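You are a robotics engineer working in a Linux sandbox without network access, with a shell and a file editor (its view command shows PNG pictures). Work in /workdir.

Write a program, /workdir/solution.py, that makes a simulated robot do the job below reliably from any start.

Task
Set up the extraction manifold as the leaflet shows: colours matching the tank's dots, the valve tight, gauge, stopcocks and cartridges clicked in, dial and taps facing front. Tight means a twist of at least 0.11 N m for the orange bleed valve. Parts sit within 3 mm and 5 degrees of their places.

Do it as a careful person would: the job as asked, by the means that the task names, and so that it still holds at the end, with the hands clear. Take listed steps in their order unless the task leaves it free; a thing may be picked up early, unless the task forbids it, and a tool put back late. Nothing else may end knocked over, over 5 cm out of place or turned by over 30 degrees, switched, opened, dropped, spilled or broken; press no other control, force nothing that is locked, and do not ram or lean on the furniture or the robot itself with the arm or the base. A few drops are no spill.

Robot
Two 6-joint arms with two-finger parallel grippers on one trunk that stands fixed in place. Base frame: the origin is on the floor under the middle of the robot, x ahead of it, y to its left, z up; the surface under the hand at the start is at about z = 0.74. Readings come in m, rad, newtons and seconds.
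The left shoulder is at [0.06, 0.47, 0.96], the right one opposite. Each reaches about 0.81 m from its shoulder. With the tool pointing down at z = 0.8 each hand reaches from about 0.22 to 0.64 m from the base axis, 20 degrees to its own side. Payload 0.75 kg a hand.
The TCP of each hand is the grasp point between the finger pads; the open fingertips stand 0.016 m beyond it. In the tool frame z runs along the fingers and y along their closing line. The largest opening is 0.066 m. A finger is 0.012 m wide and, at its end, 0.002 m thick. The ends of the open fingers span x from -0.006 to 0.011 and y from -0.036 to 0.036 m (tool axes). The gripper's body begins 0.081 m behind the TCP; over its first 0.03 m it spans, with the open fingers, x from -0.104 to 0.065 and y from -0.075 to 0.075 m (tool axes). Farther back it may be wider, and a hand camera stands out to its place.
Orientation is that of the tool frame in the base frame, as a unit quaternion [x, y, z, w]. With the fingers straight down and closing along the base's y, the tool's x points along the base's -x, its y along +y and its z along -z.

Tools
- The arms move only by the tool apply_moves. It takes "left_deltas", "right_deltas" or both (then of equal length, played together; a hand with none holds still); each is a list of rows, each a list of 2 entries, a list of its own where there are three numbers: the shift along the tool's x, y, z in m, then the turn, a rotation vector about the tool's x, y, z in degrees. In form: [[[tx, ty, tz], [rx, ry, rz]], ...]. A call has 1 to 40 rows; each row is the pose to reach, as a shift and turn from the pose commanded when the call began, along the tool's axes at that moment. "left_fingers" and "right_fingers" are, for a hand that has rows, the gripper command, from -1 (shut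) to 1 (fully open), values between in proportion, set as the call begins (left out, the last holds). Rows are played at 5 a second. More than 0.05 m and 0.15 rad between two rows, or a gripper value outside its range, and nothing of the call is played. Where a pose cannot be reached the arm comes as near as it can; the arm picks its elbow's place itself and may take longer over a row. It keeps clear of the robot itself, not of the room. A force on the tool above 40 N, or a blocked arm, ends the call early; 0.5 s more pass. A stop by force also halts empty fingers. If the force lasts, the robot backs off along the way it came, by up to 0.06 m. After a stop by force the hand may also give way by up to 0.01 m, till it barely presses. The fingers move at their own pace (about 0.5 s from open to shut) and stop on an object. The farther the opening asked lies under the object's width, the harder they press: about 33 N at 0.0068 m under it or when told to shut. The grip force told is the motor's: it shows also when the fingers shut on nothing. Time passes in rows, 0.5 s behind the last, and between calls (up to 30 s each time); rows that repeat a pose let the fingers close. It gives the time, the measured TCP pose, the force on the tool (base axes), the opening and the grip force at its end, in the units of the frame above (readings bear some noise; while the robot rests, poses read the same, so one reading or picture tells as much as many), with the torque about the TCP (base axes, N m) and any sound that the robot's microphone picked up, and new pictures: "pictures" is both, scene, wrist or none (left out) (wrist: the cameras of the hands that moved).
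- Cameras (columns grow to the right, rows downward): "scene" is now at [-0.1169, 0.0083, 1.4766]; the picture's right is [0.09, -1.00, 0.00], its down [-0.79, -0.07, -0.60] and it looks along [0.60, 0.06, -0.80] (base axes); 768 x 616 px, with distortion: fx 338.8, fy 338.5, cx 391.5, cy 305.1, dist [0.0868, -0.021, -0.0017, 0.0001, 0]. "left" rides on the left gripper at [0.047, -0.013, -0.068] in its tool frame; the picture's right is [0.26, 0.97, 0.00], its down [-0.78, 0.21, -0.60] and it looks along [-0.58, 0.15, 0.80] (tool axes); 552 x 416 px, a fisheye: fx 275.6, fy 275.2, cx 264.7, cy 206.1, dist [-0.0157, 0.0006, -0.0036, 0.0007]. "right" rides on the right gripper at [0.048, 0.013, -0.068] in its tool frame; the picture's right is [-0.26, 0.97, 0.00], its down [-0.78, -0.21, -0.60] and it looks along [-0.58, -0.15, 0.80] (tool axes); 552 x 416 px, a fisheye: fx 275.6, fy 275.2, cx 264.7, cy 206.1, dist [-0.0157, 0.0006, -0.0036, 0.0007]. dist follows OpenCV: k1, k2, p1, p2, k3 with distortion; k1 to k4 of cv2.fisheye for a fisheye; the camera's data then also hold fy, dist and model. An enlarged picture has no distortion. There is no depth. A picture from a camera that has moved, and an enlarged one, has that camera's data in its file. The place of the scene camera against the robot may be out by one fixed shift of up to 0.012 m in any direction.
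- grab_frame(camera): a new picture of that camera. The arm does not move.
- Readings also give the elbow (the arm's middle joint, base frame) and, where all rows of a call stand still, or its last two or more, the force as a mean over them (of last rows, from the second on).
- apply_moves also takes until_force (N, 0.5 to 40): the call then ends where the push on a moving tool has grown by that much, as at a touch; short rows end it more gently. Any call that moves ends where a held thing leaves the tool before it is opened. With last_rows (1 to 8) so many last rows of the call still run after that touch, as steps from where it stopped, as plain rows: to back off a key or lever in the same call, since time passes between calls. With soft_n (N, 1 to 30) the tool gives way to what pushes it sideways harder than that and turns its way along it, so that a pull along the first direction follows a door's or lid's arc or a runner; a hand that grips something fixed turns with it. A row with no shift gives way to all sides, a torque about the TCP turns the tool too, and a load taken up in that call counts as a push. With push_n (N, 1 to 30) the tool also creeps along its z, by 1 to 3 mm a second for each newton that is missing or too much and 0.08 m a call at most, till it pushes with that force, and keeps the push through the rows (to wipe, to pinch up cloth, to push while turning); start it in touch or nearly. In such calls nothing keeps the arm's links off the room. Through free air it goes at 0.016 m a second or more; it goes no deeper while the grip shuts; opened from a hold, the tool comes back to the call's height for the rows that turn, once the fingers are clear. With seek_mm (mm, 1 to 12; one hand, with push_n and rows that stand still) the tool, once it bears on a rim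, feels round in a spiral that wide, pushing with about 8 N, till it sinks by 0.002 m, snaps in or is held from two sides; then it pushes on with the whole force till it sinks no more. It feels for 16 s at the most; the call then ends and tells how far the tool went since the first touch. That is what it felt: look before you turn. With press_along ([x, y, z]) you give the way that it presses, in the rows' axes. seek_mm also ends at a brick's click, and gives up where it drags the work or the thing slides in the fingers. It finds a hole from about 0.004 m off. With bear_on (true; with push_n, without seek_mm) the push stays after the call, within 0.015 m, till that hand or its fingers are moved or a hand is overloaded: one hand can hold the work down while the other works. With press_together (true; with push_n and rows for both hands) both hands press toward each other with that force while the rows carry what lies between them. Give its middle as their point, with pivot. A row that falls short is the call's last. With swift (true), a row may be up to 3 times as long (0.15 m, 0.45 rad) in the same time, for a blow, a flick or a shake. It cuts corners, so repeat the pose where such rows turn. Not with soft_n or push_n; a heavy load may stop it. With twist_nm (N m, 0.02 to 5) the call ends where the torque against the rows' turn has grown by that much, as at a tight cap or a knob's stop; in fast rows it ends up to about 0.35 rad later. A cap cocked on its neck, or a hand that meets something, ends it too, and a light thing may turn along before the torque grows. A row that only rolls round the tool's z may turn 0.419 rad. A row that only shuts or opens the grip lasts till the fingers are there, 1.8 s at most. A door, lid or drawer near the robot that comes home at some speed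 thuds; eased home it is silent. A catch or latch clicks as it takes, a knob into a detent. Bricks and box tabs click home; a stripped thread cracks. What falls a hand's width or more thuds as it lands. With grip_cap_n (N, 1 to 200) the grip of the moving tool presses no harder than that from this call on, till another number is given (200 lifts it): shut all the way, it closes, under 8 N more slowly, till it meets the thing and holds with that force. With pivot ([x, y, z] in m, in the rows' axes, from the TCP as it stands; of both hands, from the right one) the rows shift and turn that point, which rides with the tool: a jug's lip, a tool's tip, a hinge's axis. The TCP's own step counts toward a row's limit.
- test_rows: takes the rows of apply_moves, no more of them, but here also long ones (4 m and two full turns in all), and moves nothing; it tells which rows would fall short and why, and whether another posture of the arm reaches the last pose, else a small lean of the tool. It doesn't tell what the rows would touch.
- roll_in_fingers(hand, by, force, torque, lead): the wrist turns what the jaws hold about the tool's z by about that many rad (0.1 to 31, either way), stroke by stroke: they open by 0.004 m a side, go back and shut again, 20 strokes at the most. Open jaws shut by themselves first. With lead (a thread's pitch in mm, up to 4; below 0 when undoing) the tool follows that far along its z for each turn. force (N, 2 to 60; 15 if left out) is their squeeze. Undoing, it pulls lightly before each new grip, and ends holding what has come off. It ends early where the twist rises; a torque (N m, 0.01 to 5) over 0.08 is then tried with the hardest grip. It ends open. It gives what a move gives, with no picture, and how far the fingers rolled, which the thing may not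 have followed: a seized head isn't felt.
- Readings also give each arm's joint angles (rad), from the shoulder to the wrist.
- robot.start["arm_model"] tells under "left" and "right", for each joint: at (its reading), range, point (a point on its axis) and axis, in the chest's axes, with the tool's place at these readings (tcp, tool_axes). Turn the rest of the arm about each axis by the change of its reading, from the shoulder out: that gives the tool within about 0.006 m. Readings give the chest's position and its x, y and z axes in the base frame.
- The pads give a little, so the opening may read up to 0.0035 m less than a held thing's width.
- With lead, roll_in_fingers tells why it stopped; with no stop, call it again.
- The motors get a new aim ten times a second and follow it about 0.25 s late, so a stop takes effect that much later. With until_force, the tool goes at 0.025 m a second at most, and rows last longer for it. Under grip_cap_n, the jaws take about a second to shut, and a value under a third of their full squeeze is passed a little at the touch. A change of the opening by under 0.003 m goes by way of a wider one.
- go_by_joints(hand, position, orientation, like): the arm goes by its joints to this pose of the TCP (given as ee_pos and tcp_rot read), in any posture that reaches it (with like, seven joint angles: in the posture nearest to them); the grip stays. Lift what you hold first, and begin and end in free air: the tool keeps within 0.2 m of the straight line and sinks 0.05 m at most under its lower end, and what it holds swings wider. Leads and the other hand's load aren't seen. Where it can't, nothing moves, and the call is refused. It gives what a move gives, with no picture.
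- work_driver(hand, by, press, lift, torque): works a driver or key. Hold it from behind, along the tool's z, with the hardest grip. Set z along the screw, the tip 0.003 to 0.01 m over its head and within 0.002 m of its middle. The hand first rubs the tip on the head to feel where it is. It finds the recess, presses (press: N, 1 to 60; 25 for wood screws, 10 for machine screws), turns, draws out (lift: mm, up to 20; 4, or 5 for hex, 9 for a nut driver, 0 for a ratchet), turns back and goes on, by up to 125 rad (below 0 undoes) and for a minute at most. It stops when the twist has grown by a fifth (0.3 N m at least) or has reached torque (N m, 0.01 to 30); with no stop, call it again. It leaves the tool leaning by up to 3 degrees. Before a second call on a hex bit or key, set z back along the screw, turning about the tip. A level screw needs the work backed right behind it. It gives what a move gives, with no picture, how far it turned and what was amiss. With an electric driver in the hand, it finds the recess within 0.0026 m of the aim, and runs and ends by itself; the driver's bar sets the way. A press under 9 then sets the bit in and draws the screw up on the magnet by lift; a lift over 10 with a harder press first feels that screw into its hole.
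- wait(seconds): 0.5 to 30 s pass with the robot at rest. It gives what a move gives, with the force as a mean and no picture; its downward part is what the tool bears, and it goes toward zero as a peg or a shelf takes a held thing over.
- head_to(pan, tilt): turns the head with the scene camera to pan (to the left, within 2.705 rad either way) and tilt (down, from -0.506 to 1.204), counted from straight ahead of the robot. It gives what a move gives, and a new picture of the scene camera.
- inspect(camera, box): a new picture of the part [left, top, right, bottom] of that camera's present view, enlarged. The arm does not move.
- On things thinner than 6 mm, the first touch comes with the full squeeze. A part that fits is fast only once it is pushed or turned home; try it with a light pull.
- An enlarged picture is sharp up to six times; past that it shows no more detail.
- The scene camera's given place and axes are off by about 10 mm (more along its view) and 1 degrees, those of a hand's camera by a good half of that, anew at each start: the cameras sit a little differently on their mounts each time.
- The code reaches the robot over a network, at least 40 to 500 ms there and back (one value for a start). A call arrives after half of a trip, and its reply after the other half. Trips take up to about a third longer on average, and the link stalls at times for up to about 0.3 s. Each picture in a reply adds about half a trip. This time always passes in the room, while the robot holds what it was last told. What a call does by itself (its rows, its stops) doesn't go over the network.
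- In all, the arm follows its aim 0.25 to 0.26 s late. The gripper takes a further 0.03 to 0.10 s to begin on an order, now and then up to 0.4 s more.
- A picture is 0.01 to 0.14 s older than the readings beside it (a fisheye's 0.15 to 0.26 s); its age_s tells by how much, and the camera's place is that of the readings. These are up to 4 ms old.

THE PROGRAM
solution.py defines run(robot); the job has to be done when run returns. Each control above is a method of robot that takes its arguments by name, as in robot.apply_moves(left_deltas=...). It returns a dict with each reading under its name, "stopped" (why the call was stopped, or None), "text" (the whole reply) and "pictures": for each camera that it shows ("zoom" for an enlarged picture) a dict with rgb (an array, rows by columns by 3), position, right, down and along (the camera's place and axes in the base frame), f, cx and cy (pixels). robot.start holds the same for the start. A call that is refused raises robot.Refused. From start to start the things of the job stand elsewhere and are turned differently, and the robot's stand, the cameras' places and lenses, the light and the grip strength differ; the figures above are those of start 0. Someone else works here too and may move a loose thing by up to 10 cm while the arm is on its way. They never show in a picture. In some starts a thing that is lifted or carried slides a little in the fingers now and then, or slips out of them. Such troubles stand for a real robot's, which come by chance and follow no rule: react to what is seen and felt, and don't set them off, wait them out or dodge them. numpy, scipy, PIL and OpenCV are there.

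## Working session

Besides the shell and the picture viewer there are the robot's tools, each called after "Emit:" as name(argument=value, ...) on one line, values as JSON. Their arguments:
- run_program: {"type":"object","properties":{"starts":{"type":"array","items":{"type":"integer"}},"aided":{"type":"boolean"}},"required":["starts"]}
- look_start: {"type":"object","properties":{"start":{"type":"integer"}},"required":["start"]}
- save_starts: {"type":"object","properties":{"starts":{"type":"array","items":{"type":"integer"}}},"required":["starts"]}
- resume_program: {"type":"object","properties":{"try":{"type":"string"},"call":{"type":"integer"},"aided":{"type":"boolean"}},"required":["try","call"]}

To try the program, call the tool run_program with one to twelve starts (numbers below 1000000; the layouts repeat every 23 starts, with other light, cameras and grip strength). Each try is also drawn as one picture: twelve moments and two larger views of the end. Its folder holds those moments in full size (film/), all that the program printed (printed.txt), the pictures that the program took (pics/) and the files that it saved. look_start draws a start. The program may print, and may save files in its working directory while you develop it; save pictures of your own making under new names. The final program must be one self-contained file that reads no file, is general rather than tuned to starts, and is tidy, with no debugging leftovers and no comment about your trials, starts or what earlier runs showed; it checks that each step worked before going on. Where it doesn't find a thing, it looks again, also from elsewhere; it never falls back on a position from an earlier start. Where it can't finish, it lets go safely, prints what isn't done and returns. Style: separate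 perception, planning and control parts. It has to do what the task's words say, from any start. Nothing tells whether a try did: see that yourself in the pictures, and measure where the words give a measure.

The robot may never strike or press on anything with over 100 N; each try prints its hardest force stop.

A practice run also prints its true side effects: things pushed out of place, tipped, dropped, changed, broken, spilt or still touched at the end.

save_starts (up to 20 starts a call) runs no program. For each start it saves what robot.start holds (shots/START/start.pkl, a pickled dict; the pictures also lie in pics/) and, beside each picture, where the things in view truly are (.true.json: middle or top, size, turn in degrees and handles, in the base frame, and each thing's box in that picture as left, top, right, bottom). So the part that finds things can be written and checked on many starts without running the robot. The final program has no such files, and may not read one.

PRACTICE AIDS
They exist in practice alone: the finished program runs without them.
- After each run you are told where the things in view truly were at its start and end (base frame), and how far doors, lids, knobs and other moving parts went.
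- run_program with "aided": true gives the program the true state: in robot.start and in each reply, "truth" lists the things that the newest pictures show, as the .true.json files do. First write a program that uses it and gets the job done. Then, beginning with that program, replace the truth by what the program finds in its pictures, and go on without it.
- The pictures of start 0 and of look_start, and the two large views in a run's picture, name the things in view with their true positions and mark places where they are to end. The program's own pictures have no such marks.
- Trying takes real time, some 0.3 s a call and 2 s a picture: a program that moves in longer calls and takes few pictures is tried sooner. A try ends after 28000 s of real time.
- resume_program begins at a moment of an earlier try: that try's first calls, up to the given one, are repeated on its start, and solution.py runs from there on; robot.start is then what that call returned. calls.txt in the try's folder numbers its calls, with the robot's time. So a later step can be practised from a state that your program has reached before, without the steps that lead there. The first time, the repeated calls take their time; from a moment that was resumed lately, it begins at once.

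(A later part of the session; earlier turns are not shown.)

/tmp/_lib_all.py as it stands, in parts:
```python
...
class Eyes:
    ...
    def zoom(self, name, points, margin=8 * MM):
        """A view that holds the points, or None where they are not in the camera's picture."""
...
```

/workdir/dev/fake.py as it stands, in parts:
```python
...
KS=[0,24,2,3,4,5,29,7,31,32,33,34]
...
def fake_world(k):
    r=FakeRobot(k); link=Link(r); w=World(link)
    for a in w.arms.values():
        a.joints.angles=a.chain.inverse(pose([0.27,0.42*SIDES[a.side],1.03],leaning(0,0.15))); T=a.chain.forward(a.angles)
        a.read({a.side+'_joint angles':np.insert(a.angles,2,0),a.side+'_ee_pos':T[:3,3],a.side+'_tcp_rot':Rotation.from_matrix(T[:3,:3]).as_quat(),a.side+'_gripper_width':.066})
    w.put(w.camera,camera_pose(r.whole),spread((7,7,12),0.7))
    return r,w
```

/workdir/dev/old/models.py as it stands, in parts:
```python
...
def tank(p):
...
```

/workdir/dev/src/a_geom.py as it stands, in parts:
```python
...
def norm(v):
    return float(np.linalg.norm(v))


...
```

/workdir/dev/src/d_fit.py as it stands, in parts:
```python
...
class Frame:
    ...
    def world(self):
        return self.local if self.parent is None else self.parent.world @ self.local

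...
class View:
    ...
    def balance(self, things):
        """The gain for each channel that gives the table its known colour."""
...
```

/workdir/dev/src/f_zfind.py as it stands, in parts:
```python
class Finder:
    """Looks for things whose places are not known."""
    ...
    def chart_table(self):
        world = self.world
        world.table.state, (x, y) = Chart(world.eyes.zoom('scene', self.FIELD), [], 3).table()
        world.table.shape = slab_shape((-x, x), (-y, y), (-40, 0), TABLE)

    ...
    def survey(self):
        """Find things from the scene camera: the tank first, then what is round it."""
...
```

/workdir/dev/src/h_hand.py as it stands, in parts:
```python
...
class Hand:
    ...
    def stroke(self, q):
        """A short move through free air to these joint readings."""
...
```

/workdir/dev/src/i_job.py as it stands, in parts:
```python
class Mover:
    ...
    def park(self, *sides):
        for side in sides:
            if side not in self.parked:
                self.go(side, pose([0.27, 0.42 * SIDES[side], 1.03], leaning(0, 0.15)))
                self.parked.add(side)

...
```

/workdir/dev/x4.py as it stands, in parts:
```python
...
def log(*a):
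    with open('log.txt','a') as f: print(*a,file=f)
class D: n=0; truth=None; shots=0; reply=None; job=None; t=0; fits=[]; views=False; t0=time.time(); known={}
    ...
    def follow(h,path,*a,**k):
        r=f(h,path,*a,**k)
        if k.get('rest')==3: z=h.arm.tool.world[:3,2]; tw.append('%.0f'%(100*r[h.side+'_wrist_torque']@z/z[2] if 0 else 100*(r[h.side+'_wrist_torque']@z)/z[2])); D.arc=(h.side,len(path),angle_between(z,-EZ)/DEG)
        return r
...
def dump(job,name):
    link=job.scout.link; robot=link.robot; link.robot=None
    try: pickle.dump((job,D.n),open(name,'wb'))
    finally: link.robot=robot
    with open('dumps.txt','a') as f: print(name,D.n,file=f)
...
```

```bash
cd /workdir; cat > /tmp/q.py <<'E'
import sys; sys.path.insert(0,'/workdir/dev')
from fake import *
for k in KS:
    r,w=fake_world(k); f=Finder(w); w.eyes.balances['scene']=w.eyes.zoom('scene',Finder.FIELD).balance([w.table]); f.chart_table(); f.survey()
    print(k,k%23,w.tank.world[:3,3].round(3),[t.name for t in [w.tank,w.tray,w.mat,*w.parts.values()] if not t.found],flush=True)
    link=w.eyes.link; link.robot=None; pickle.dump(w,open('/workdir/mosaics/world%d.pkl'%(k%23),'wb'))
E
time OPENBLAS_NUM_THREADS=1 python /tmp/q.py
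```

```text
0 0 [0.48  0.062 0.74 ] []
24 1 [ 0.526 -0.081  0.74 ] []
2 2 [0.539 0.101 0.74 ] []
3 3 [ 0.488 -0.067  0.74 ] []
4 4 [0.569 0.025 0.741] []
5 5 [ 0.606 -0.045  0.74 ] []
29 6 [0.488 0.046 0.74 ] []
7 7 [0.501 0.068 0.74 ] []
31 8 [ 0.527 -0.029  0.74 ] []
32 9 [ 0.551 -0.009  0.741] []
33 10 [ 0.541 -0.059  0.741] []
34 11 [ 0.593 -0.093  0.741] []
real	6m27.153s
user	6m21.428s
sys	0m1.505s
```

```bash
cd /workdir; cat > solution.py <<'E'
import os; os.environ['OPENBLAS_NUM_THREADS']='1'
import sys; sys.path.insert(0,'/workdir/dev')
from x4 import *
def run(robot):
    j=D.job=Job(robot); link=j.scout.link; j.mover.park(*SIDES)
    for side in SIDES:
        h=j.mover.hands[side]; a=h.arm
        for elbow in (1.5,1.0,0.8,0.6,0.45):
            base=np.array([0.5,1.25-0.62*elbow,elbow,0,0.9,0]); out=[]
            try: h.follow([base])
            except Mishap: out.append('followstop')
            for d in ([0,1,-1],[0,0,0],[0,1,1],[0,0,0]):
                try: h.stroke(base+0.03*np.r_[d,0,0,0]); out.append('%.0f'%norm(D.reply[side+'_ft_force']))
                except Mishap as m: out.append('STOP')
            log(side,elbow,a.tool.world[:3,3].round(2),*out)
        try: j.mover.parked.discard(side); j.mover.park(side)
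        except Mishap: log('parkstop')
E
```

```text
(no output)
```

Emit:
run_program(starts=[3,6,5])

```text
start 3: the program ran to its end; ended at 65 s after 56 calls; force stops 0; side effects: none; picture: runs/032_start3/film.png
truly, at the start (base frame, m): white tube rack middle [0.323, 0.237, 0.794], turned 58.0 degrees; cream manifold lid middle [0.528, 0.265, 0.772], turned -89.0 degrees; red collection tube middle [0.533, -0.447, 0.787], turned -90.0 degrees; yellow collection tube middle [0.533, -0.339, 0.787], turned -90.0 degrees; green collection tube middle [0.533, -0.501, 0.787], turned -90.0 degrees; blue collection tube middle [0.533, -0.393, 0.787], turned -90.0 degrees; red stopcock middle [0.339, -0.386, 0.765], turned -67.0 degrees; red extraction cartridge middle [0.473, -0.501, 0.786], turned -90.0 degrees; yellow stopcock middle [0.354, -0.501, 0.766], turned -90.0 degrees; yellow extraction cartridge middle [0.473, -0.447, 0.786], turned -90.0 degrees; green stopcock middle [0.354, -0.339, 0.766], turned -90.0 degrees; green extraction cartridge middle [0.473, -0.393, 0.786], turned -90.0 degrees; blue stopcock middle [0.354, -0.447, 0.766], turned -90.0 degrees; blue extraction cartridge middle [0.473, -0.339, 0.786], turned -90.0 degrees; vacuum gauge middle [0.414, -0.474, 0.78], turned -90.0 degrees; orange bleed valve middle [0.398, -0.379, 0.765], turned -127.0 degrees
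truly, at the end (base frame, m): white tube rack middle [0.323, 0.237, 0.794], turned 58.0 degrees; cream manifold lid middle [0.528, 0.265, 0.772], turned -89.0 degrees; red collection tube middle [0.533, -0.447, 0.787], turned -90.0 degrees; yellow collection tube middle [0.533, -0.339, 0.787], turned -90.0 degrees; green collection tube middle [0.533, -0.501, 0.787], turned -90.0 degrees; blue collection tube middle [0.533, -0.393, 0.787], turned -90.0 degrees; red stopcock middle [0.339, -0.386, 0.765], turned -67.0 degrees; red extraction cartridge middle [0.473, -0.501, 0.786], turned -90.0 degrees; yellow stopcock middle [0.354, -0.501, 0.766], turned -90.0 degrees; yellow extraction cartridge middle [0.473, -0.447, 0.786], turned -90.0 degrees; green stopcock middle [0.354, -0.339, 0.766], turned -90.0 degrees; green extraction cartridge middle [0.473, -0.393, 0.786], turned -90.0 degrees; blue stopcock middle [0.354, -0.447, 0.766], turned -90.0 degrees; blue extraction cartridge middle [0.473, -0.339, 0.786], turned -90.0 degrees; vacuum gauge middle [0.414, -0.474, 0.78], turned -90.0 degrees; orange bleed valve middle [0.398, -0.379, 0.765], turned -127.0 degrees

start 6: the program ran to its end; ended at 66 s after 56 calls; force stops 0; side effects: none; picture: runs/032_start6/film.png
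truly, at the start (base frame, m): white tube rack middle [0.3, 0.316, 0.793], turned 97.0 degrees; cream manifold lid middle [0.54, 0.455, 0.772], turned 68.0 degrees; red collection tube middle [0.532, -0.299, 0.787], turned -91.0 degrees; yellow collection tube middle [0.535, -0.191, 0.787], turned -91.0 degrees; green collection tube middle [0.531, -0.353, 0.787], turned -91.0 degrees; blue collection tube middle [0.534, -0.245, 0.787], turned -91.0 degrees; red stopcock middle [0.355, -0.24, 0.766], turned -91.0 degrees; red extraction cartridge middle [0.471, -0.351, 0.786], turned -91.0 degrees; yellow stopcock middle [0.352, -0.348, 0.766], turned -91.0 degrees; yellow extraction cartridge middle [0.473, -0.297, 0.786], turned -91.0 degrees; green stopcock middle [0.356, -0.186, 0.766], turned -91.0 degrees; green extraction cartridge middle [0.474, -0.243, 0.786], turned -91.0 degrees; blue stopcock middle [0.352, -0.314, 0.765], turned -20.0 degrees; blue extraction cartridge middle [0.475, -0.189, 0.786], turned -91.0 degrees; vacuum gauge middle [0.413, -0.323, 0.78], turned -91.0 degrees; orange bleed valve middle [0.416, -0.215, 0.765], turned -91.0 degrees
truly, at the end (base frame, m): white tube rack middle [0.3, 0.316, 0.793], turned 97.0 degrees; cream manifold lid middle [0.54, 0.455, 0.772], turned 68.0 degrees; red collection tube middle [0.532, -0.299, 0.787], turned -91.0 degrees; yellow collection tube middle [0.535, -0.191, 0.787], turned -91.0 degrees; green collection tube middle [0.531, -0.353, 0.787], turned -91.0 degrees; blue collection tube middle [0.534, -0.245, 0.787], turned -91.0 degrees; red stopcock middle [0.355, -0.24, 0.766], turned -91.0 degrees; red extraction cartridge middle [0.471, -0.351, 0.786], turned -91.0 degrees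; yellow stopcock middle [0.352, -0.348, 0.766], turned -91.0 degrees; yellow extraction cartridge middle [0.473, -0.297, 0.786], turned -91.0 degrees; green stopcock middle [0.356, -0.186, 0.766], turned -91.0 degrees; green extraction cartridge middle [0.474, -0.243, 0.786], turned -91.0 degrees; blue stopcock middle [0.352, -0.314, 0.765], turned -20.0 degrees; blue extraction cartridge middle [0.475, -0.189, 0.786], turned -91.0 degrees; vacuum gauge middle [0.413, -0.323, 0.78], turned -91.0 degrees; orange bleed valve middle [0.416, -0.215, 0.765], turned -91.0 degrees

start 5: the program ran to its end; ended at 70 s after 56 calls; force stops 0; side effects: none; picture: runs/032_start5/film.png
truly, at the start (base frame, m): white tube rack middle [0.437, 0.3, 0.794], turned 60.0 degrees; cream manifold lid middle [0.609, 0.359, 0.772], turned 88.0 degrees; red collection tube middle [0.65, -0.41, 0.787], turned -91.0 degrees; yellow collection tube middle [0.652, -0.302, 0.787], turned -91.0 degrees; green collection tube middle [0.649, -0.464, 0.787], turned -91.0 degrees; blue collection tube middle [0.651, -0.356, 0.787], turned -91.0 degrees; red stopcock middle [0.472, -0.354, 0.766], turned -91.0 degrees; red extraction cartridge middle [0.589, -0.463, 0.786], turned -91.0 degrees; yellow stopcock middle [0.457, -0.47, 0.765], turned -32.0 degrees; yellow extraction cartridge middle [0.59, -0.409, 0.786], turned -91.0 degrees; green stopcock middle [0.473, -0.3, 0.766], turned -91.0 degrees; green extraction cartridge middle [0.591, -0.355, 0.786], turned -91.0 degrees; blue stopcock middle [0.473, -0.438, 0.761], turned 179.0 degrees; blue extraction cartridge middle [0.592, -0.301, 0.786], turned -91.0 degrees; vacuum gauge middle [0.538, -0.451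, 0.78], turned -127.0 degrees; orange bleed valve middle [0.532, -0.328, 0.765], turned -91.0 degrees
truly, at the end (base frame, m): white tube rack middle [0.437, 0.3, 0.794], turned 60.0 degrees; cream manifold lid middle [0.609, 0.359, 0.772], turned 88.0 degrees; red collection tube middle [0.65, -0.41, 0.787], turned -91.0 degrees; yellow collection tube middle [0.652, -0.302, 0.787], turned -91.0 degrees; green collection tube middle [0.649, -0.464, 0.787], turned -91.0 degrees; blue collection tube middle [0.651, -0.356, 0.787], turned -91.0 degrees; red stopcock middle [0.472, -0.354, 0.766], turned -91.0 degrees; red extraction cartridge middle [0.589, -0.463, 0.786], turned -91.0 degrees; yellow stopcock middle [0.457, -0.47, 0.765], turned -32.0 degrees; yellow extraction cartridge middle [0.59, -0.409, 0.786], turned -91.0 degrees; green stopcock middle [0.473, -0.3, 0.766], turned -91.0 degrees; green extraction cartridge middle [0.591, -0.355, 0.786], turned -91.0 degrees; blue stopcock middle [0.473, -0.438, 0.761], turned 179.0 degrees; blue extraction cartridge middle [0.592, -0.301, 0.786], turned -91.0 degrees; vacuum gauge middle [0.538, -0.451, 0.78], turned -127.0 degrees; orange bleed valve middle [0.532, -0.328, 0.765], turned -91.0 degrees
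```

```bash
cd /workdir; grep -v '^   call' runs/032*/log.txt | cut -c6-
```

```text
032_start3/log.txt:left 1.5 [0.52 0.22 0.97] 15 17 5 7
032_start3/log.txt:left 1.0 [0.62 0.16 0.99] 18 25 7 6
032_start3/log.txt:left 0.8 [0.65 0.15 0.99] 26 28 7 8
032_start3/log.txt:left 0.6 [0.68 0.13 0.99] 30 25 8 7
032_start3/log.txt:left 0.45 [0.7  0.12 0.99] 25 8 8 7
032_start3/log.txt:right 1.5 [ 0.52 -0.22  0.97] 15 16 4 6
032_start3/log.txt:right 1.0 [ 0.62 -0.16  0.99] 23 24 3 5
032_start3/log.txt:right 0.8 [ 0.65 -0.15  0.99] 25 30 6 5
032_start3/log.txt:right 0.6 [ 0.68 -0.13  0.99] 27 33 7 5
032_start3/log.txt:right 0.45 [ 0.7  -0.12  0.99] 15 15 5 22
032_start5/log.txt:left 1.5 [0.52 0.22 0.97] 15 17 4 6
032_start5/log.txt:left 1.0 [0.62 0.16 0.99] 22 24 6 7
032_start5/log.txt:left 0.8 [0.65 0.15 0.99] 24 28 5 22
032_start5/log.txt:left 0.6 [0.68 0.13 0.99] 28 21 6 5
032_start5/log.txt:left 0.45 [0.7  0.12 0.99] 25 7 5 27
032_start5/log.txt:right 1.5 [ 0.52 -0.22  0.97] 15 16 5 7
032_start5/log.txt:right 1.0 [ 0.62 -0.16  0.99] 21 23 5 6
032_start5/log.txt:right 0.8 [ 0.65 -0.15  0.99] 25 27 5 6
032_start5/log.txt:right 0.6 [ 0.68 -0.13  0.99] 26 31 4 7
032_start5/log.txt:right 0.45 [ 0.7  -0.12  0.99] 23 27 4 5
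032_start6/log.txt:left 1.5 [0.52 0.22 0.97] 13 14 5 7
032_start6/log.txt:left 1.0 [0.62 0.16 0.99] 19 21 5 6
032_start6/log.txt:left 0.8 [0.65 0.14 0.99] 23 23 5 5
032_start6/log.txt:left 0.6 [0.68 0.13 0.99] 25 28 3 6
032_start6/log.txt:left 0.45 [0.69 0.12 0.99] 8 29 5 5
032_start6/log.txt:right 1.5 [ 0.52 -0.22  0.97] 17 18 6 7
032_start6/log.txt:right 1.0 [ 0.62 -0.16  0.99] 25 26 7 6
032_start6/log.txt:right 0.8 [ 0.65 -0.15  0.99] 28 31 8 6
032_start6/log.txt:right 0.6 [ 0.68 -0.13  0.99] 24 30 14 7
032_start6/log.txt:right 0.45 [ 0.7  -0.12  0.99] 28 32 19 8
```

```bash
cd /workdir; dev/lg 030_start6 | sed -n '/PLAN call 202/,/SEATED call 331/p' | cut -c1-175; dev/lg 030_start1 | sed -n '/PLAN call.*rack/,/SEATED.*rack/p' | grep -E 'PLAN|MISHAP|lower|hover|TRUTH|rack' | cut -c1-175 | head -50
```

```text
PLAN call 202 rack left final h 76 lean 20 pick 9@-173 put 20@0 gap 7.0 0.0s
 v36 ok 1/1 l rack 98/111 f83 s1.1 [-0.2 -0.3 0.3 -0.1 -0. -0.1] err [4.9 1.5 -0.2] tilt 11/11 yaw -173/6.7
 v37 ok 1/1 l rack 93/105 f90 s1.1 [-0.2 -0.7 0. 0.1 -0.2 -0. ] err [4.7 1.7 0.4] tilt 11/11 yaw -173/6.8
 call 212  ['stopped in row 9 (left hand): the held thing left the tool; ']
MISHAP call 212 rack stopped in row 9 (left hand): the held thing left the tool;  | heed < play < follow < go < travel < bring < place < step
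 v38 ok 1/1 s tank 98/365 valve 100/28 s1.5 [-0.3 -0.1 -0. 0. 0.1 0. ] 
 v39 ok 1/1 s tray 71/235 s0.8 [-0.1 0.1 0. 0. -0. 0. ] 
 v40 ok 1/1 s mat 75/126 s1.2 [0.6 0.2 -0.1 0. -0. -0.1] 
 v41 ok 1/1 s tube 94/48 s0.1 [-0. 0. -0. 0. 0. -0.] err [4.4 2.3 0.2] tilt 0/0
 v42 ok 1/1 s tube 96/50 s0.1 [0. 0. -0. 0. -0. -0.] err [4. 2.3 0.4] tilt 0/0
 v43 ok 1/1 s tube 93/46 s0.2 [0. 0. -0. -0. -0. -0.] err [3.7 2.7 0.5] tilt 0/0
 v44 ok 1/1 s tube 100/48 s0.1 [-0. 0. 0. -0. 0. 0.] err [3.6 2.3 0.3] tilt 0/0
 v45 ok 1/1 s lid 95/248 s0.5 [0.4 0.6 0.6 0. -0. -0. ] err [4.9 2. -0.7] tilt 0/0 yaw 158/158.2
 v46 ok 1/1 s stopcock 85/39 s0.2 [0.1 0. 0. 0. -0.1 0.1] err [3.5 1.8 0.9] tilt 0/1 yaw -1/-1.8
 v47 ok 1/1 s stopcock 90/40 s0.2 [-0. 0. -0. 0.1 0.1 0.2] err [4.3 1.8 0.3] tilt 0/0 yaw -1/-1.7
 v48 ok 1/1 s stopcock 90/39 s0.2 [-0. -0. 0. -0. 0.1 -0.2] err [4.3 1.5 0.4] tilt 0/0 yaw -1/-1.5
 v49 ok 1/1 s stopcock 89/45 s0.2 [0. -0. -0. -0. -0. 0.] err [3.8 2. 1.2] tilt 0/0 yaw 70/69.5
 v50 ok 1/1 s cartridge 92/51 s0.2 [-0. 0. -0.1 0. 0. -0. ] err [4. 2.1 -0.3] tilt 0/0
 v51 ok 1/1 s cartridge 82/51 s0.2 [0. 0.1 0. 0.1 -0.1 -0. ] err [3.1 2.1 -0. ] tilt 0/1
 v52 ok 1/1 s cartridge 91/57 s0.2 [-0. 0.1 0. 0.1 -0. -0. ] err [3.8 1.8 -0.3] tilt 0/0
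 v53 ok 1/1 s cartridge 91/57 s0.1 [-0. 0.1 -0. 0. 0. -0. ] err [4.1 1.7 -0.3] tilt 0/0
 v54 pin rack True 0.94 0.91 0.94 [0.276 0.291 0.789] err [5. 2.2 -0.5] tilt 8/8 yaw -178/2.5
SURVEY call 235 tank [0.489 0.062 0.74 ] lost [] lying []
PLAN call 235 rack left final h 76 lean 10 pick 15@-57 put 10@-60 gap 7.0 0.0s
 v55 ok 1/1 l rack 95/123 f100 s1.0 [-0.2 -0.2 0.4 -0.1 0. 0. ] err [4.7 2. -0.1] tilt 8/8 yaw -178/2.5
 call 241  ['stopped in row 6 (left hand): the held thing left the tool; ']
MISHAP call 241 rack stopped in row 6 (left hand): the held thing left the tool;  | heed < play < follow < shift < take < step
 v56 ok 1/1 s tank 99/365 valve 100/28 s0.6 [-0.1 -0.1 -0. 0. 0. -0. ] 
 v57 ok 1/3 s tray 69/235 s0.6 [-0.1 -0.1 0. 0. -0. 0. ] alt 0.69 0.70 0.77
 v58 ok 1/1 s mat 75/126 s0.5 [0.1 0.1 -0.1 0. 0. 0. ] 
 v59 ok 1/1 s tube 92/48 s0.1 [0. 0. -0. 0. 0. 0.] err [4.4 2.3 0.2] tilt 0/0
 v60 ok 1/1 s tube 96/50 s0.0 [-0. 0. -0. 0. 0. -0.] err [3.9 2.3 0.4] tilt 0/0
 v61 ok 1/1 s tube 93/46 s0.1 [0. -0. 0. -0. -0. -0.] err [3.7 2.6 0.5] tilt 0/0
 v62 ok 1/1 s tube 100/48 s0.0 [-0. 0. 0. 0. 0. -0.] err [3.6 2.2 0.3] tilt 0/0
 v63 ok 1/1 s lid 96/248 s0.2 [0.2 0.2 0.2 0. -0. -0. ] err [4.8 1.7 -0.4] tilt 0/0 yaw 158/158.2
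 v64 ok 1/1 s stopcock 85/39 s0.2 [0. -0. -0. -0. -0.1 0. ] err [3.5 1.7 0.9] tilt 0/1 yaw -1/-1.8
 v65 ok 1/1 s stopcock 90/40 s0.1 [-0. 0. -0. 0. 0. 0.1] err [4.2 1.7 0.3] tilt 0/1 yaw -1/-1.6
 v66 ok 1/1 s stopcock 90/39 s0.1 [0. 0. -0. 0. 0. -0.] err [4.3 1.4 0.5] tilt 0/0 yaw -1/-1.6
 v67 ok 1/1 s stopcock 87/45 s0.1 [0. -0. -0. -0. -0. 0.] err [3.7 1.9 1.2] tilt 0/0 yaw 70/69.5
 v68 ok 1/1 s cartridge 92/51 s0.1 [0. -0. -0.1 0. 0. 0. ] err [4. 2. -0.3] tilt 0/0
 v69 ok 1/1 s cartridge 82/51 s0.1 [-0.1 0. 0. 0. -0. -0. ] err [3. 2.1 0. ] tilt 0/1
 v70 ok 1/1 s cartridge 91/57 s0.1 [-0. 0. 0. 0. -0. -0.] err [3.7 1.7 -0.3] tilt 0/0
 v71 ok 1/1 s cartridge 89/57 s0.1 [-0. 0. 0. 0. 0. -0.] err [4.1 1.6 -0.3] tilt 0/0
 v72 pin rack True 0.95 0.93 0.95 [0.275 0.295 0.788] err [5.8 2.1 -0.7] tilt 7/7 yaw -180/0.3
SURVEY call 264 tank [0.489 0.062 0.74 ] lost [] lying []
PLAN call 264 rack left final h 76 lean 20 pick 22@-270 put 20@-90 gap 7.0 0.0s
 v73 ok 1/1 l rack 97/159 f93 s1.4 [-0.7 -0.4 0.8 -0.1 0. -0.1] err [5.1 1.8 0. ] tilt 7/7 yaw -180/0.2
 v74 ok 1/1 l rack 92/64 f100 s0.7 [-0.3 -0.2 0.6 -0.2 0. 0.1] err [5.2 1.2 0.3] tilt 8/7 yaw -179/0.8
 v75 ok 1/1 l+s rack 98/93,90/185 tank 74/54,83/271 f100 s1.3 [-0.1 -0.2 -0. -0. -0.1 -0. ] err [5.6 1.7 -1. ] tilt 1/1 yaw 1/-179.5
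 v77 ok 1/1 l+s rack 96/96,94/186 tank 92/80,77/230 f97 s2.4 [-0. -0.1 0. -0.1 0. -0. ] err [4.6 1. -1.2] tilt 1/1 yaw 0/-179.6
 hover call 287 [-0.2 0. 100.9 0.2 -0. -0. ] inhand [0. -0.6 1.4 -0.3 -0.1 0.2] w 14.9 calls 16
 lower 3.4 calls 9 off [1.7 -0.9]
 v79 ok 1/1 l+s rack 99/106,93/147 tank 64/124,94/252 f94 s3.5 [-0.4 -0.5 -4.1 -0.1 -0.3 0. ] err [4.9 1.4 -0.9] tilt 0/0 yaw 1/-179.4
PLAN call 300 rack left final h 76 lean 20 pick 20@-74 put 20@-75 gap 7.0 0.1s
 v81 ok 1/1 l rack 99/93 tank 85/126 f100 s2.1 [0.3 -0.1 0.3 -0. 0.1 0.1] err [4.5 1.5 -0.7] tilt 0/0 yaw 1/-179.3
 v82 ok 1/1 l rack 100/55 f81 s0.8 [0.2 0.9 0.7 0.3 -0.1 0. ] err [4.8 1.8 -2. ] tilt 0/0 yaw 1/-179.1
 v83 ok 1/1 l+s rack 94/72,89/179 tank 68/41,86/255 f79 s2.3 [0.4 -0.1 -0.1 -0.2 -0.3 -0. ] err [4.9 1. 0.3] tilt 0/1 yaw 1/-179.5
 v85 ok 1/1 l+s rack 79/75,95/182 tank 62/64,80/232 f79 s1.6 [-0.2 0. 0. 0. 0.1 0. ] err [4.5 1.1 -1.2] tilt 0/0 yaw 1/-179.3
 hover call 316 [-0.3 -0.3 101.2 0.1 0.1 0.2] inhand [0.6 -2.7 -0.9 -0.4 -0.3 -0.2] w 15.1 calls 9
 lower -0.1 calls 11 off [0.5 -0.1]
 v87 ok 1/1 l+s rack 99/108,95/129 tank 70/122,95/244 f96 s1.4 [0.4 -0.6 -0.2 -0. 0. 0.1] err [4.3 1.4 -0.7] tilt 0/0 yaw 1/-179.2
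SEATED call 331 t 533 real 664 rack misfit 0.4 -0.2 0.1 0.3 [0.484, 0.061, 0.798] -89.0 0
PLAN call 243 rack left to [0.35 0.08] tilt 0 h 76 lean -0 pick 0@-47 put 0@-30 gap 7.0 0.5s
 v59 ok 1/1 l rack 94/119 f100 s0.7 [-0.2 0. -0. -0. -0. 0. ] err [-4.5 -2.3 0.1] tilt 0/0 yaw 178/-1.6
 v60 ok 1/1 l rack 97/70 f92 s1.5 [1.6 0.2 0.3 -0.1 -0.4 0. ] err [-4. -2.2 0.8] tilt 0/0 yaw 178/-1.5
 v61 ok 1/1 l rack 96/71 f92 s0.7 [0.1 0.1 -0.1 -0.1 0.1 -0. ] err [-4.1 -1.2 -0. ] tilt 1/0 yaw -165/15.0
 hover call 264 [-0.2 -0.4 2.6 0. -0.1 0. ] inhand [1. -0.9 0.5 -0.3 -0. -0.2] w 15.2 calls 12
 lower -0.6 calls 3 off [-0.2 -0.3]
 v62 ok 1/1 l+s rack 97/110,100/184 f100 s1.8 [-0.2 -1. 0.8 0.2 -0.1 -0.1] err [-4.2 -2.5 -0.1] tilt 0/0 yaw -165/14.9
PLAN call 271 rack right final h 76 lean 20 pick 20@60 put 20@46 gap 7.0 0.0s
 v64 ok 1/1 r rack 98/132 f100 s1.1 [-0.1 -0.1 0. -0. -0. -0.1] err [-4.3 -2.6 -0. ] tilt 0/0 yaw -165/14.8
 v65 ok 1/1 r rack 94/100 f93 s2.0 [1.6 1.9 0.8 0.1 -0.3 0.2] err [-4.3 -2.8 0. ] tilt 0/0 yaw -165/14.9
 v66 ok 1/1 r+s rack 95/97,87/164 tank 79/57,94/204 f70 s2.2 [-0.2 -0. -0.2 -0.1 0.3 0. ] err [-4.3 -2.7 0.2] tilt 0/0 yaw -179/0.8
 v68 ok 2/4 r+s rack 92/102,87/162 tank 53/74,96/207 f81 s7.2 [0. -0.2 -0.5 -0.2 0.1 -0.1] err [-4.1 -3.1 -0.6] tilt 0/0 yaw -179/0.7 alt 0.90 0.89 0.89 0.91
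 hover call 292 [0.2 0.2 100.8 0. -0.2 0. ] inhand [0.4 0.6 -0. -0.1 0.3 0. ] w 15.0 calls 13
 lower 46.7 calls 5 off [2. 1.7]
MISHAP call 297 rack it did not go down | place < step
PLAN call 316 rack right final h 76 lean 20 pick 9@0 put 20@46 held 0.0s
 v86 ok 1/1 r+s rack 96/97,87/164 tank 84/55,94/190 f75 s1.5 [-0.1 -0. 0.6 0.2 -0.1 0.1] err [-4.5 -3.2 -0.5] tilt 0/0 yaw -179/0.7
 v88 ok 1/1 r+s rack 97/106,88/162 tank 70/70,90/209 f81 s3.3 [0.1 0. 0.1 0. -0.1 -0.1] err [-4.8 -3.1 0.1] tilt 0/0 yaw -179/0.7
 hover call 325 [-0.1 0.2 101. -0.1 0.1 0. ] inhand [0. -0. 0.7 0.2 -0.2 0. ] w 15.0 calls 9
 lower 30.9 calls 6 off [-0.1 -0.2]
MISHAP call 331 rack it did not go down | place < step
PLAN call 352 rack right final h 75 lean 20 pick 9@0 put 20@46 held 0.0s
 v106 ok 1/1 r+s rack 94/96,87/162 tank 75/55,93/194 f75 s0.9 [-0.2 -0.2 0.1 0. 0. 0.1] err [-4.1 -2.8 -0. ] tilt 0/0 yaw -179/0.7
 v108 ok 1/1 r+s rack 97/104,90/162 tank 68/69,92/207 f75 s1.5 [0.1 -0. -0. -0. -0. -0. ] err [-4.6 -2.7 -0.6] tilt 0/0 yaw -179/0.6
 hover call 365 [0.1 0.2 100.2 -0. -0.1 -0.1] inhand [-0.2 -0.2 0. -0. -0. 0. ] w 15.0 calls 13
 lower 79.5 calls 2 off [1.3 1.6]
MISHAP call 367 rack it did not go down | place < step
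PLAN call 387 rack right to [0.35 0.04] tilt 0 h 75 lean 20 pick 9@0 put 20@75 held 0.4s
 v125 ok 1/1 r rack 93/100 f89 s0.2 [-0.2 -0.1 0.1 -0. 0. 0. ] err [-3.2 -2.2 0.2] tilt 0/0 yaw -150/29.9
 hover call 395 [-0. -0.2 2. -0.1 -0.1 0.2] inhand [-0.2 -0.1 0.1 -0. 0. 0. ] w 15.0 calls 8
 lower -0.1 calls 3 off [0.2 1.4]
 v126 ok 1/1 r+s rack 97/115,96/142 f87 s1.2 [-0.6 -0.6 0.6 -0.2 0.2 0.1] err [-4.9 -2. 0.3] tilt 0/0 yaw -150/29.9
PLAN call 402 rack right final h 76 lean 20 pick 20@15 put 20@-14 gap 7.0 0.0s
 v128 ok 1/1 r rack 100/123 f90 s1.2 [-0.1 0. -0.1 0. 0.1 0.1] err [-5. -2. 0.2] tilt 0/0 yaw -150/30.0
 v129 ok 1/1 r rack 86/104 f93 s0.9 [0.4 0.1 0.1 -0.1 0.2 -0.2] err [-4.8 -3.4 0.2] tilt 0/0 yaw -151/29.4
MISHAP call 410 rack stopped in row 9 (right hand): the held thing left the tool;  | heed < play < follow < go < travel < bring < place < step
 v145 pin rack True 1.00 1.00 1.00 [0.347 0.054 0.785] err [-4.3 -2.9 0.5] tilt 0/0 yaw -141/39.2
PLAN call 433 rack right final h 76 lean 20 pick 20@-231 put 20@-269 gap 7.0 0.0s
 v147 ok 1/1 r rack 97/173 f100 s1.4 [0.2 -0.1 -0.3 -0. -0.1 0. ] err [-4.2 -2.9 0.2] tilt 0/0 yaw -141/39.3
 v148 ok 1/1 r rack 92/65 f88 s0.7 [0.4 0.9 0.2 0.4 -0. -0.1] err [-4.4 -3.2 0.2] tilt 0/1 yaw -141/38.9
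 v149 ok 1/1 r+s rack 84/92,92/167 tank 77/57,96/190 f89 s7.1 [0.2 -0.9 -7. -0.7 -0.2 0.7] err [-5.1 -2.8 -0.4] tilt 1/1 yaw -179/1.3
 v151 ok 1/1 r+s rack 75/116,90/167 tank 71/80,94/192 f90 s5.0 [0.1 -0. 0.1 -0. -0. -0. ] err [-4.1 -2.8 -0.6] tilt 0/0 yaw -179/0.6
 hover call 455 [-0.2 -0.3 99.1 -0.2 0. 0.2] inhand [0.1 -0.9 -5.4 -0.6 -0. 0.8] w 14.9 calls 15
 lower -0.1 calls 11 off [0.1 0.4]
 v153 ok 1/1 r+s rack 96/137,90/126 tank 59/135,78/221 f98 s1.5 [0.6 0.1 -0.3 -0.2 -0. -0. ] err [-5. -2.4 -0.3] tilt 0/0 yaw -179/0.6
SEATED call 470 t 757 real 937 rack misfit 1.1 -0.3 0.0 -0.1 [0.534, -0.089, 0.798] 91.0 0
```

```bash
cd /workdir; for s in 1 3 6; do dev/lg 030_start$s | sed -n '/PLAN call.*valve/,/SEATED.*valve/p' | grep -E ' v[0-9]+ ' | grep valve | cut -c1-150; echo; done; cat dev/mont.py | head -30
```

```text
 v12 ok 1/1 r valve 71/104 tray 0/0 f0 s1.9 [-0.6 -0.3 -0.1 -0.5 1.2 0.1] err [-7.2 -3.4 0.2] tilt 0/3
 v13 FAIL 1/3 r valve 38/108 f89 s1.5 [0. 0. 0. 0. 0. 0.] err [-8.2 -2.9 -0.7] tilt 0/3 alt 0.38 0.39 0.36
 v32 ok 1/3 r valve 60/108 f97 s1.8 [0.8 0.3 0.5 1.6 -0.7 -0. ] err [-5.9 -3.1 1.8] tilt 2/1 alt 0.60 0.61 0.60
 v33 ok 1/2 r+s valve 54/112,72/29 f100 s2.6 [-1.3 0.1 -1.8 1.7 3.6 0. ] err [-6.7 -3.7 0.4] tilt 0/4 alt 0.57 0.56
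 v35 FAIL 1/2 l valve 43/126 f0 s1.7 [0. 0. 0. 0. 0. 0.] err [-6.7 -3.7 0.4] tilt 0/4 alt 0.43 0.45
 v36 pin valve True 0.52 0.33 0.51 0.39 0.49 [0.391 -0. 0.755] err [2.2 -5.1 -0.5] tilt 0/57
 v37 FAIL 1/2 l valve 22/130 f50 s1.5 [0. 0. 0. 0. 0. 0.] err [2.2 -5.1 -0.5] tilt 0/57 alt 0.22 0.25
 v38 pin valve True 0.58 0.32 0.33 0.31 0.59 [0.385 0.003 0.754] err [-3.7 -1.6 -1.1] tilt 0/1
 v39 ok 1/2 l valve 47/116 f50 s2.0 [-1.6 0.5 0.2 0.6 1.8 -0. ] err [-4.8 -1.3 -0.8] tilt 0/3 alt 0.47 0.47
 v40 ok 1/3 l valve 47/115 f100 s2.2 [3. -1.1 -0.3 -1.6 -4.2 -0.1] err [-4.4 -1.3 -1.4] tilt 1/1 alt 0.47 0.48 0.47
 v41 ok 1/4 l+s valve 61/113,0/2 tank 83/89,97/36 f100 s2.4 [-1.4 0.6 0.3 1.6 3.2 -0.1] err [-5.3 -2.1 2.6] tilt 2/4 alt 0.60 0.60 0.58 0.57
 v43 ok 1/4 l+s valve 54/116,0/0 tank 86/90,100/13 f100 s2.6 [-0.1 0.1 0.1 0.2 -0.2 0. ] err [-5.3 -2.4 1.8] tilt 2/0 alt 0.54 0.50 0.53 0.53
 v45 ok 1/1 l+s valve 68/112,100/24 tank 59/58,100/23 f0 s1.9 [-0.7 -0.3 0.9 0.5 2.2 -0. ] err [-5.3 -2.7 0.7] tilt 0/2
 v47 ok 1/1 l+s valve 73/108,65/31 tank 74/62,80/25 f100 s2.6 [0.1 -0.5 -0.6 -1.2 0.5 0. ] err [-5.1 -2.9 0.2] tilt 0/3
 v49 ok 1/1 l+s valve 76/110,73/33 tank 74/54,76/21 f100 s3.9 [-0. -0.3 -4.1 -0.4 0.2 -0. ] err [-5.3 -2.2 -0. ] tilt 0/3

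 v10 ok 1/2 r valve 68/104 tray 0/0 f0 s2.8 [-0.7 -0.2 -0.2 0.1 1.7 0. ] err [7. 15.5 -0.5] tilt 0/3 alt 0.68 0.70
 v11 ok 1/1 r valve 72/100 f94 s1.8 [0.2 -0.6 0.4 0.5 -0.9 -0.1] err [6.7 15.3 -0.3] tilt 0/3
 v12 ok 1/3 r valve 62/99 f96 s1.0 [-0.3 0.2 0.2 0.4 0.4 -0.1] err [2.2 14.7 -0. ] tilt 3/1 alt 0.62 0.65 0.64
 v13 ok 1/2 r+s valve 57/104,80/35 f100 s2.4 [0.3 -0.6 0.8 1.4 3.7 -0.1] err [2. 14.4 0.4] tilt 0/4 alt 0.63 0.63
 v15 ok 1/2 l valve 56/126 f0 s1.5 [-0.3 0. 0.1 0.2 -0.4 -0.1] err [1.7 14.2 0.6] tilt 0/4 alt 0.56 0.56
 v16 ok 1/3 l valve 52/119 f88 s3.2 [-0.3 -2.4 1.4 -1. -1.2 0.2] err [3.2 15.1 -0.2] tilt 3/3 alt 0.52 0.55 0.55
 v17 ok 1/4 l+s valve 50/119,0/0 tank 86/109,100/32 f100 s4.9 [-0.4 0.8 0.3 0.3 -0.5 0.1] err [1. 17.1 4.6] tilt 2/0 alt 0.50 0.51 0.52 0.52
 v19 ok 1/4 l+s valve 55/115,0/0 tank 85/91,100/12 f100 s6.3 [-0.1 0.1 0.1 0.1 -0. 0. ] err [0.3 17.4 2.7] tilt 2/0 alt 0.55 0.58 0.58 0.55
 v21 ok 2/2 l+s valve 72/112,95/22 tank 77/60,100/21 f0 s1.9 [-1.8 1.8 -2. 1.5 2.7 0. ] err [1.3 16. 0.6] tilt 0/3 alt 0.64 0.76
 v23 ok 1/1 l+s valve 69/104,85/27 tank 84/70,100/22 f100 s1.8 [-0.2 0. 0. 0.4 0. 0. ] err [1.1 15.8 0.6] tilt 0/3
 v25 ok 1/1 l+s valve 73/104,100/28 tank 89/70,100/19 f93 s2.8 [-0. -0.2 -3.9 -0.1 0.5 0. ] err [1.4 15.9 0.6] tilt 0/3

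 v11 ok 1/2 r valve 64/106 tray 0/0 f0 s1.8 [-0.4 -0.3 -0.2 -0.2 0.8 0. ] err [4. 3.1 0.3] tilt 0/3 alt 0.64 0.65
 v12 ok 1/3 r valve 65/96 f100 s2.5 [1.2 0.7 -0.9 3.5 -2.6 -0. ] err [5. 2.5 -1.5] tilt 0/4 alt 0.65 0.61 0.62
 v13 ok 1/3 r valve 56/96 f92 s0.8 [-0.9 -0.4 0.2 -0.8 1.6 -0.1] err [4.1 3.1 -0.7] tilt 4/2 alt 0.56 0.55 0.56
 v14 ok 1/2 r+s valve 49/105,90/31 f100 s2.0 [0.1 -0.9 0.3 2. 2.4 0. ] err [5.4 2.3 -0.6] tilt 0/3 alt 0.58 0.62
 v16 ok 1/2 l valve 57/126 f50 s2.3 [-1.1 0.6 0.8 0.5 0.1 -0. ] err [4.4 1.9 0.2] tilt 0/3 alt 0.57 0.55
 v17 ok 1/3 l valve 52/114 f96 s2.2 [0. 0. 0.4 -0. -2.2 0.1] err [3.7 2.7 -0.2] tilt 0/3 alt 0.52 0.54 0.53
 v18 ok 1/4 l+s valve 54/116,35/23 tank 87/92,96/47 f89 s3.8 [0.1 -0.7 -0.5 -0.7 1.6 -0.3] err [4.3 2.9 2. ] tilt 2/2 alt 0.51 0.54 0.50 0.50
 v20 ok 1/4 l+s valve 59/116,16/19 tank 90/87,91/32 f96 s1.7 [-0.2 0.1 0. -0.2 0.2 0. ] err [4.5 1.4 2.3] tilt 2/0 alt 0.53 0.53 0.53 0.53
 v22 ok 1/1 l+s valve 69/112,91/34 tank 87/71,100/24 f100 s3.0 [-1.2 -0.6 -0.7 0.2 2.3 -0.1] err [4.5 1.8 -0. ] tilt 0/3
 v24 ok 1/1 l+s valve 77/102,81/27 tank 89/62,96/27 f100 s2.1 [-0.3 0. 0.2 0.3 0.3 0. ] err [4.3 1.8 0.1] tilt 0/3
 v26 ok 1/1 l+s valve 77/104,75/32 tank 88/65,89/27 f97 s3.1 [-0. -0.1 -3.8 -0.1 0.2 0. ] err [3.7 1.4 0.2] tilt 0/3

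#!/usr/bin/env python3
"""mont.py out cols height files... : montage"""
import sys, cv2, numpy as np, os
def mont(ims, cols, h, labels=None):
    out=[]
    for k,im in enumerate(ims):
        s=h/im.shape[0]
        im=cv2.resize(im,None,fx=s,fy=s,interpolation=cv2.INTER_AREA if s<1 else cv2.INTER_CUBIC)
        im=np.ascontiguousarray(im)
        if labels: cv2.putText(im,labels[k],(3,14),0,0.45,(0,0,0),3); cv2.putText(im,labels[k],(3,14),0,0.45,(0,255,255),1)
        out.append(im)
    rows=[np.hstack([o[:h] if o.shape[0]>=h else np.pad(o,((0,h-o.shape[0]),(0,0),(0,0))) for o in out[i:i+cols]]) for i in range(0,len(out),cols)]
    w=max(r.shape[1] for r in rows)
    return np.vstack([np.pad(r,((0,0),(0,w-r.shape[1]),(0,0))) for r in rows])
if __name__=='__main__':
    fs=sys.argv[4:]
    cv2.imwrite(sys.argv[1],mont([cv2.imread(f) for f in fs],int(sys.argv[2]),int(sys.argv[3]),[os.path.basename(f)[:-4] for f in fs]))
```

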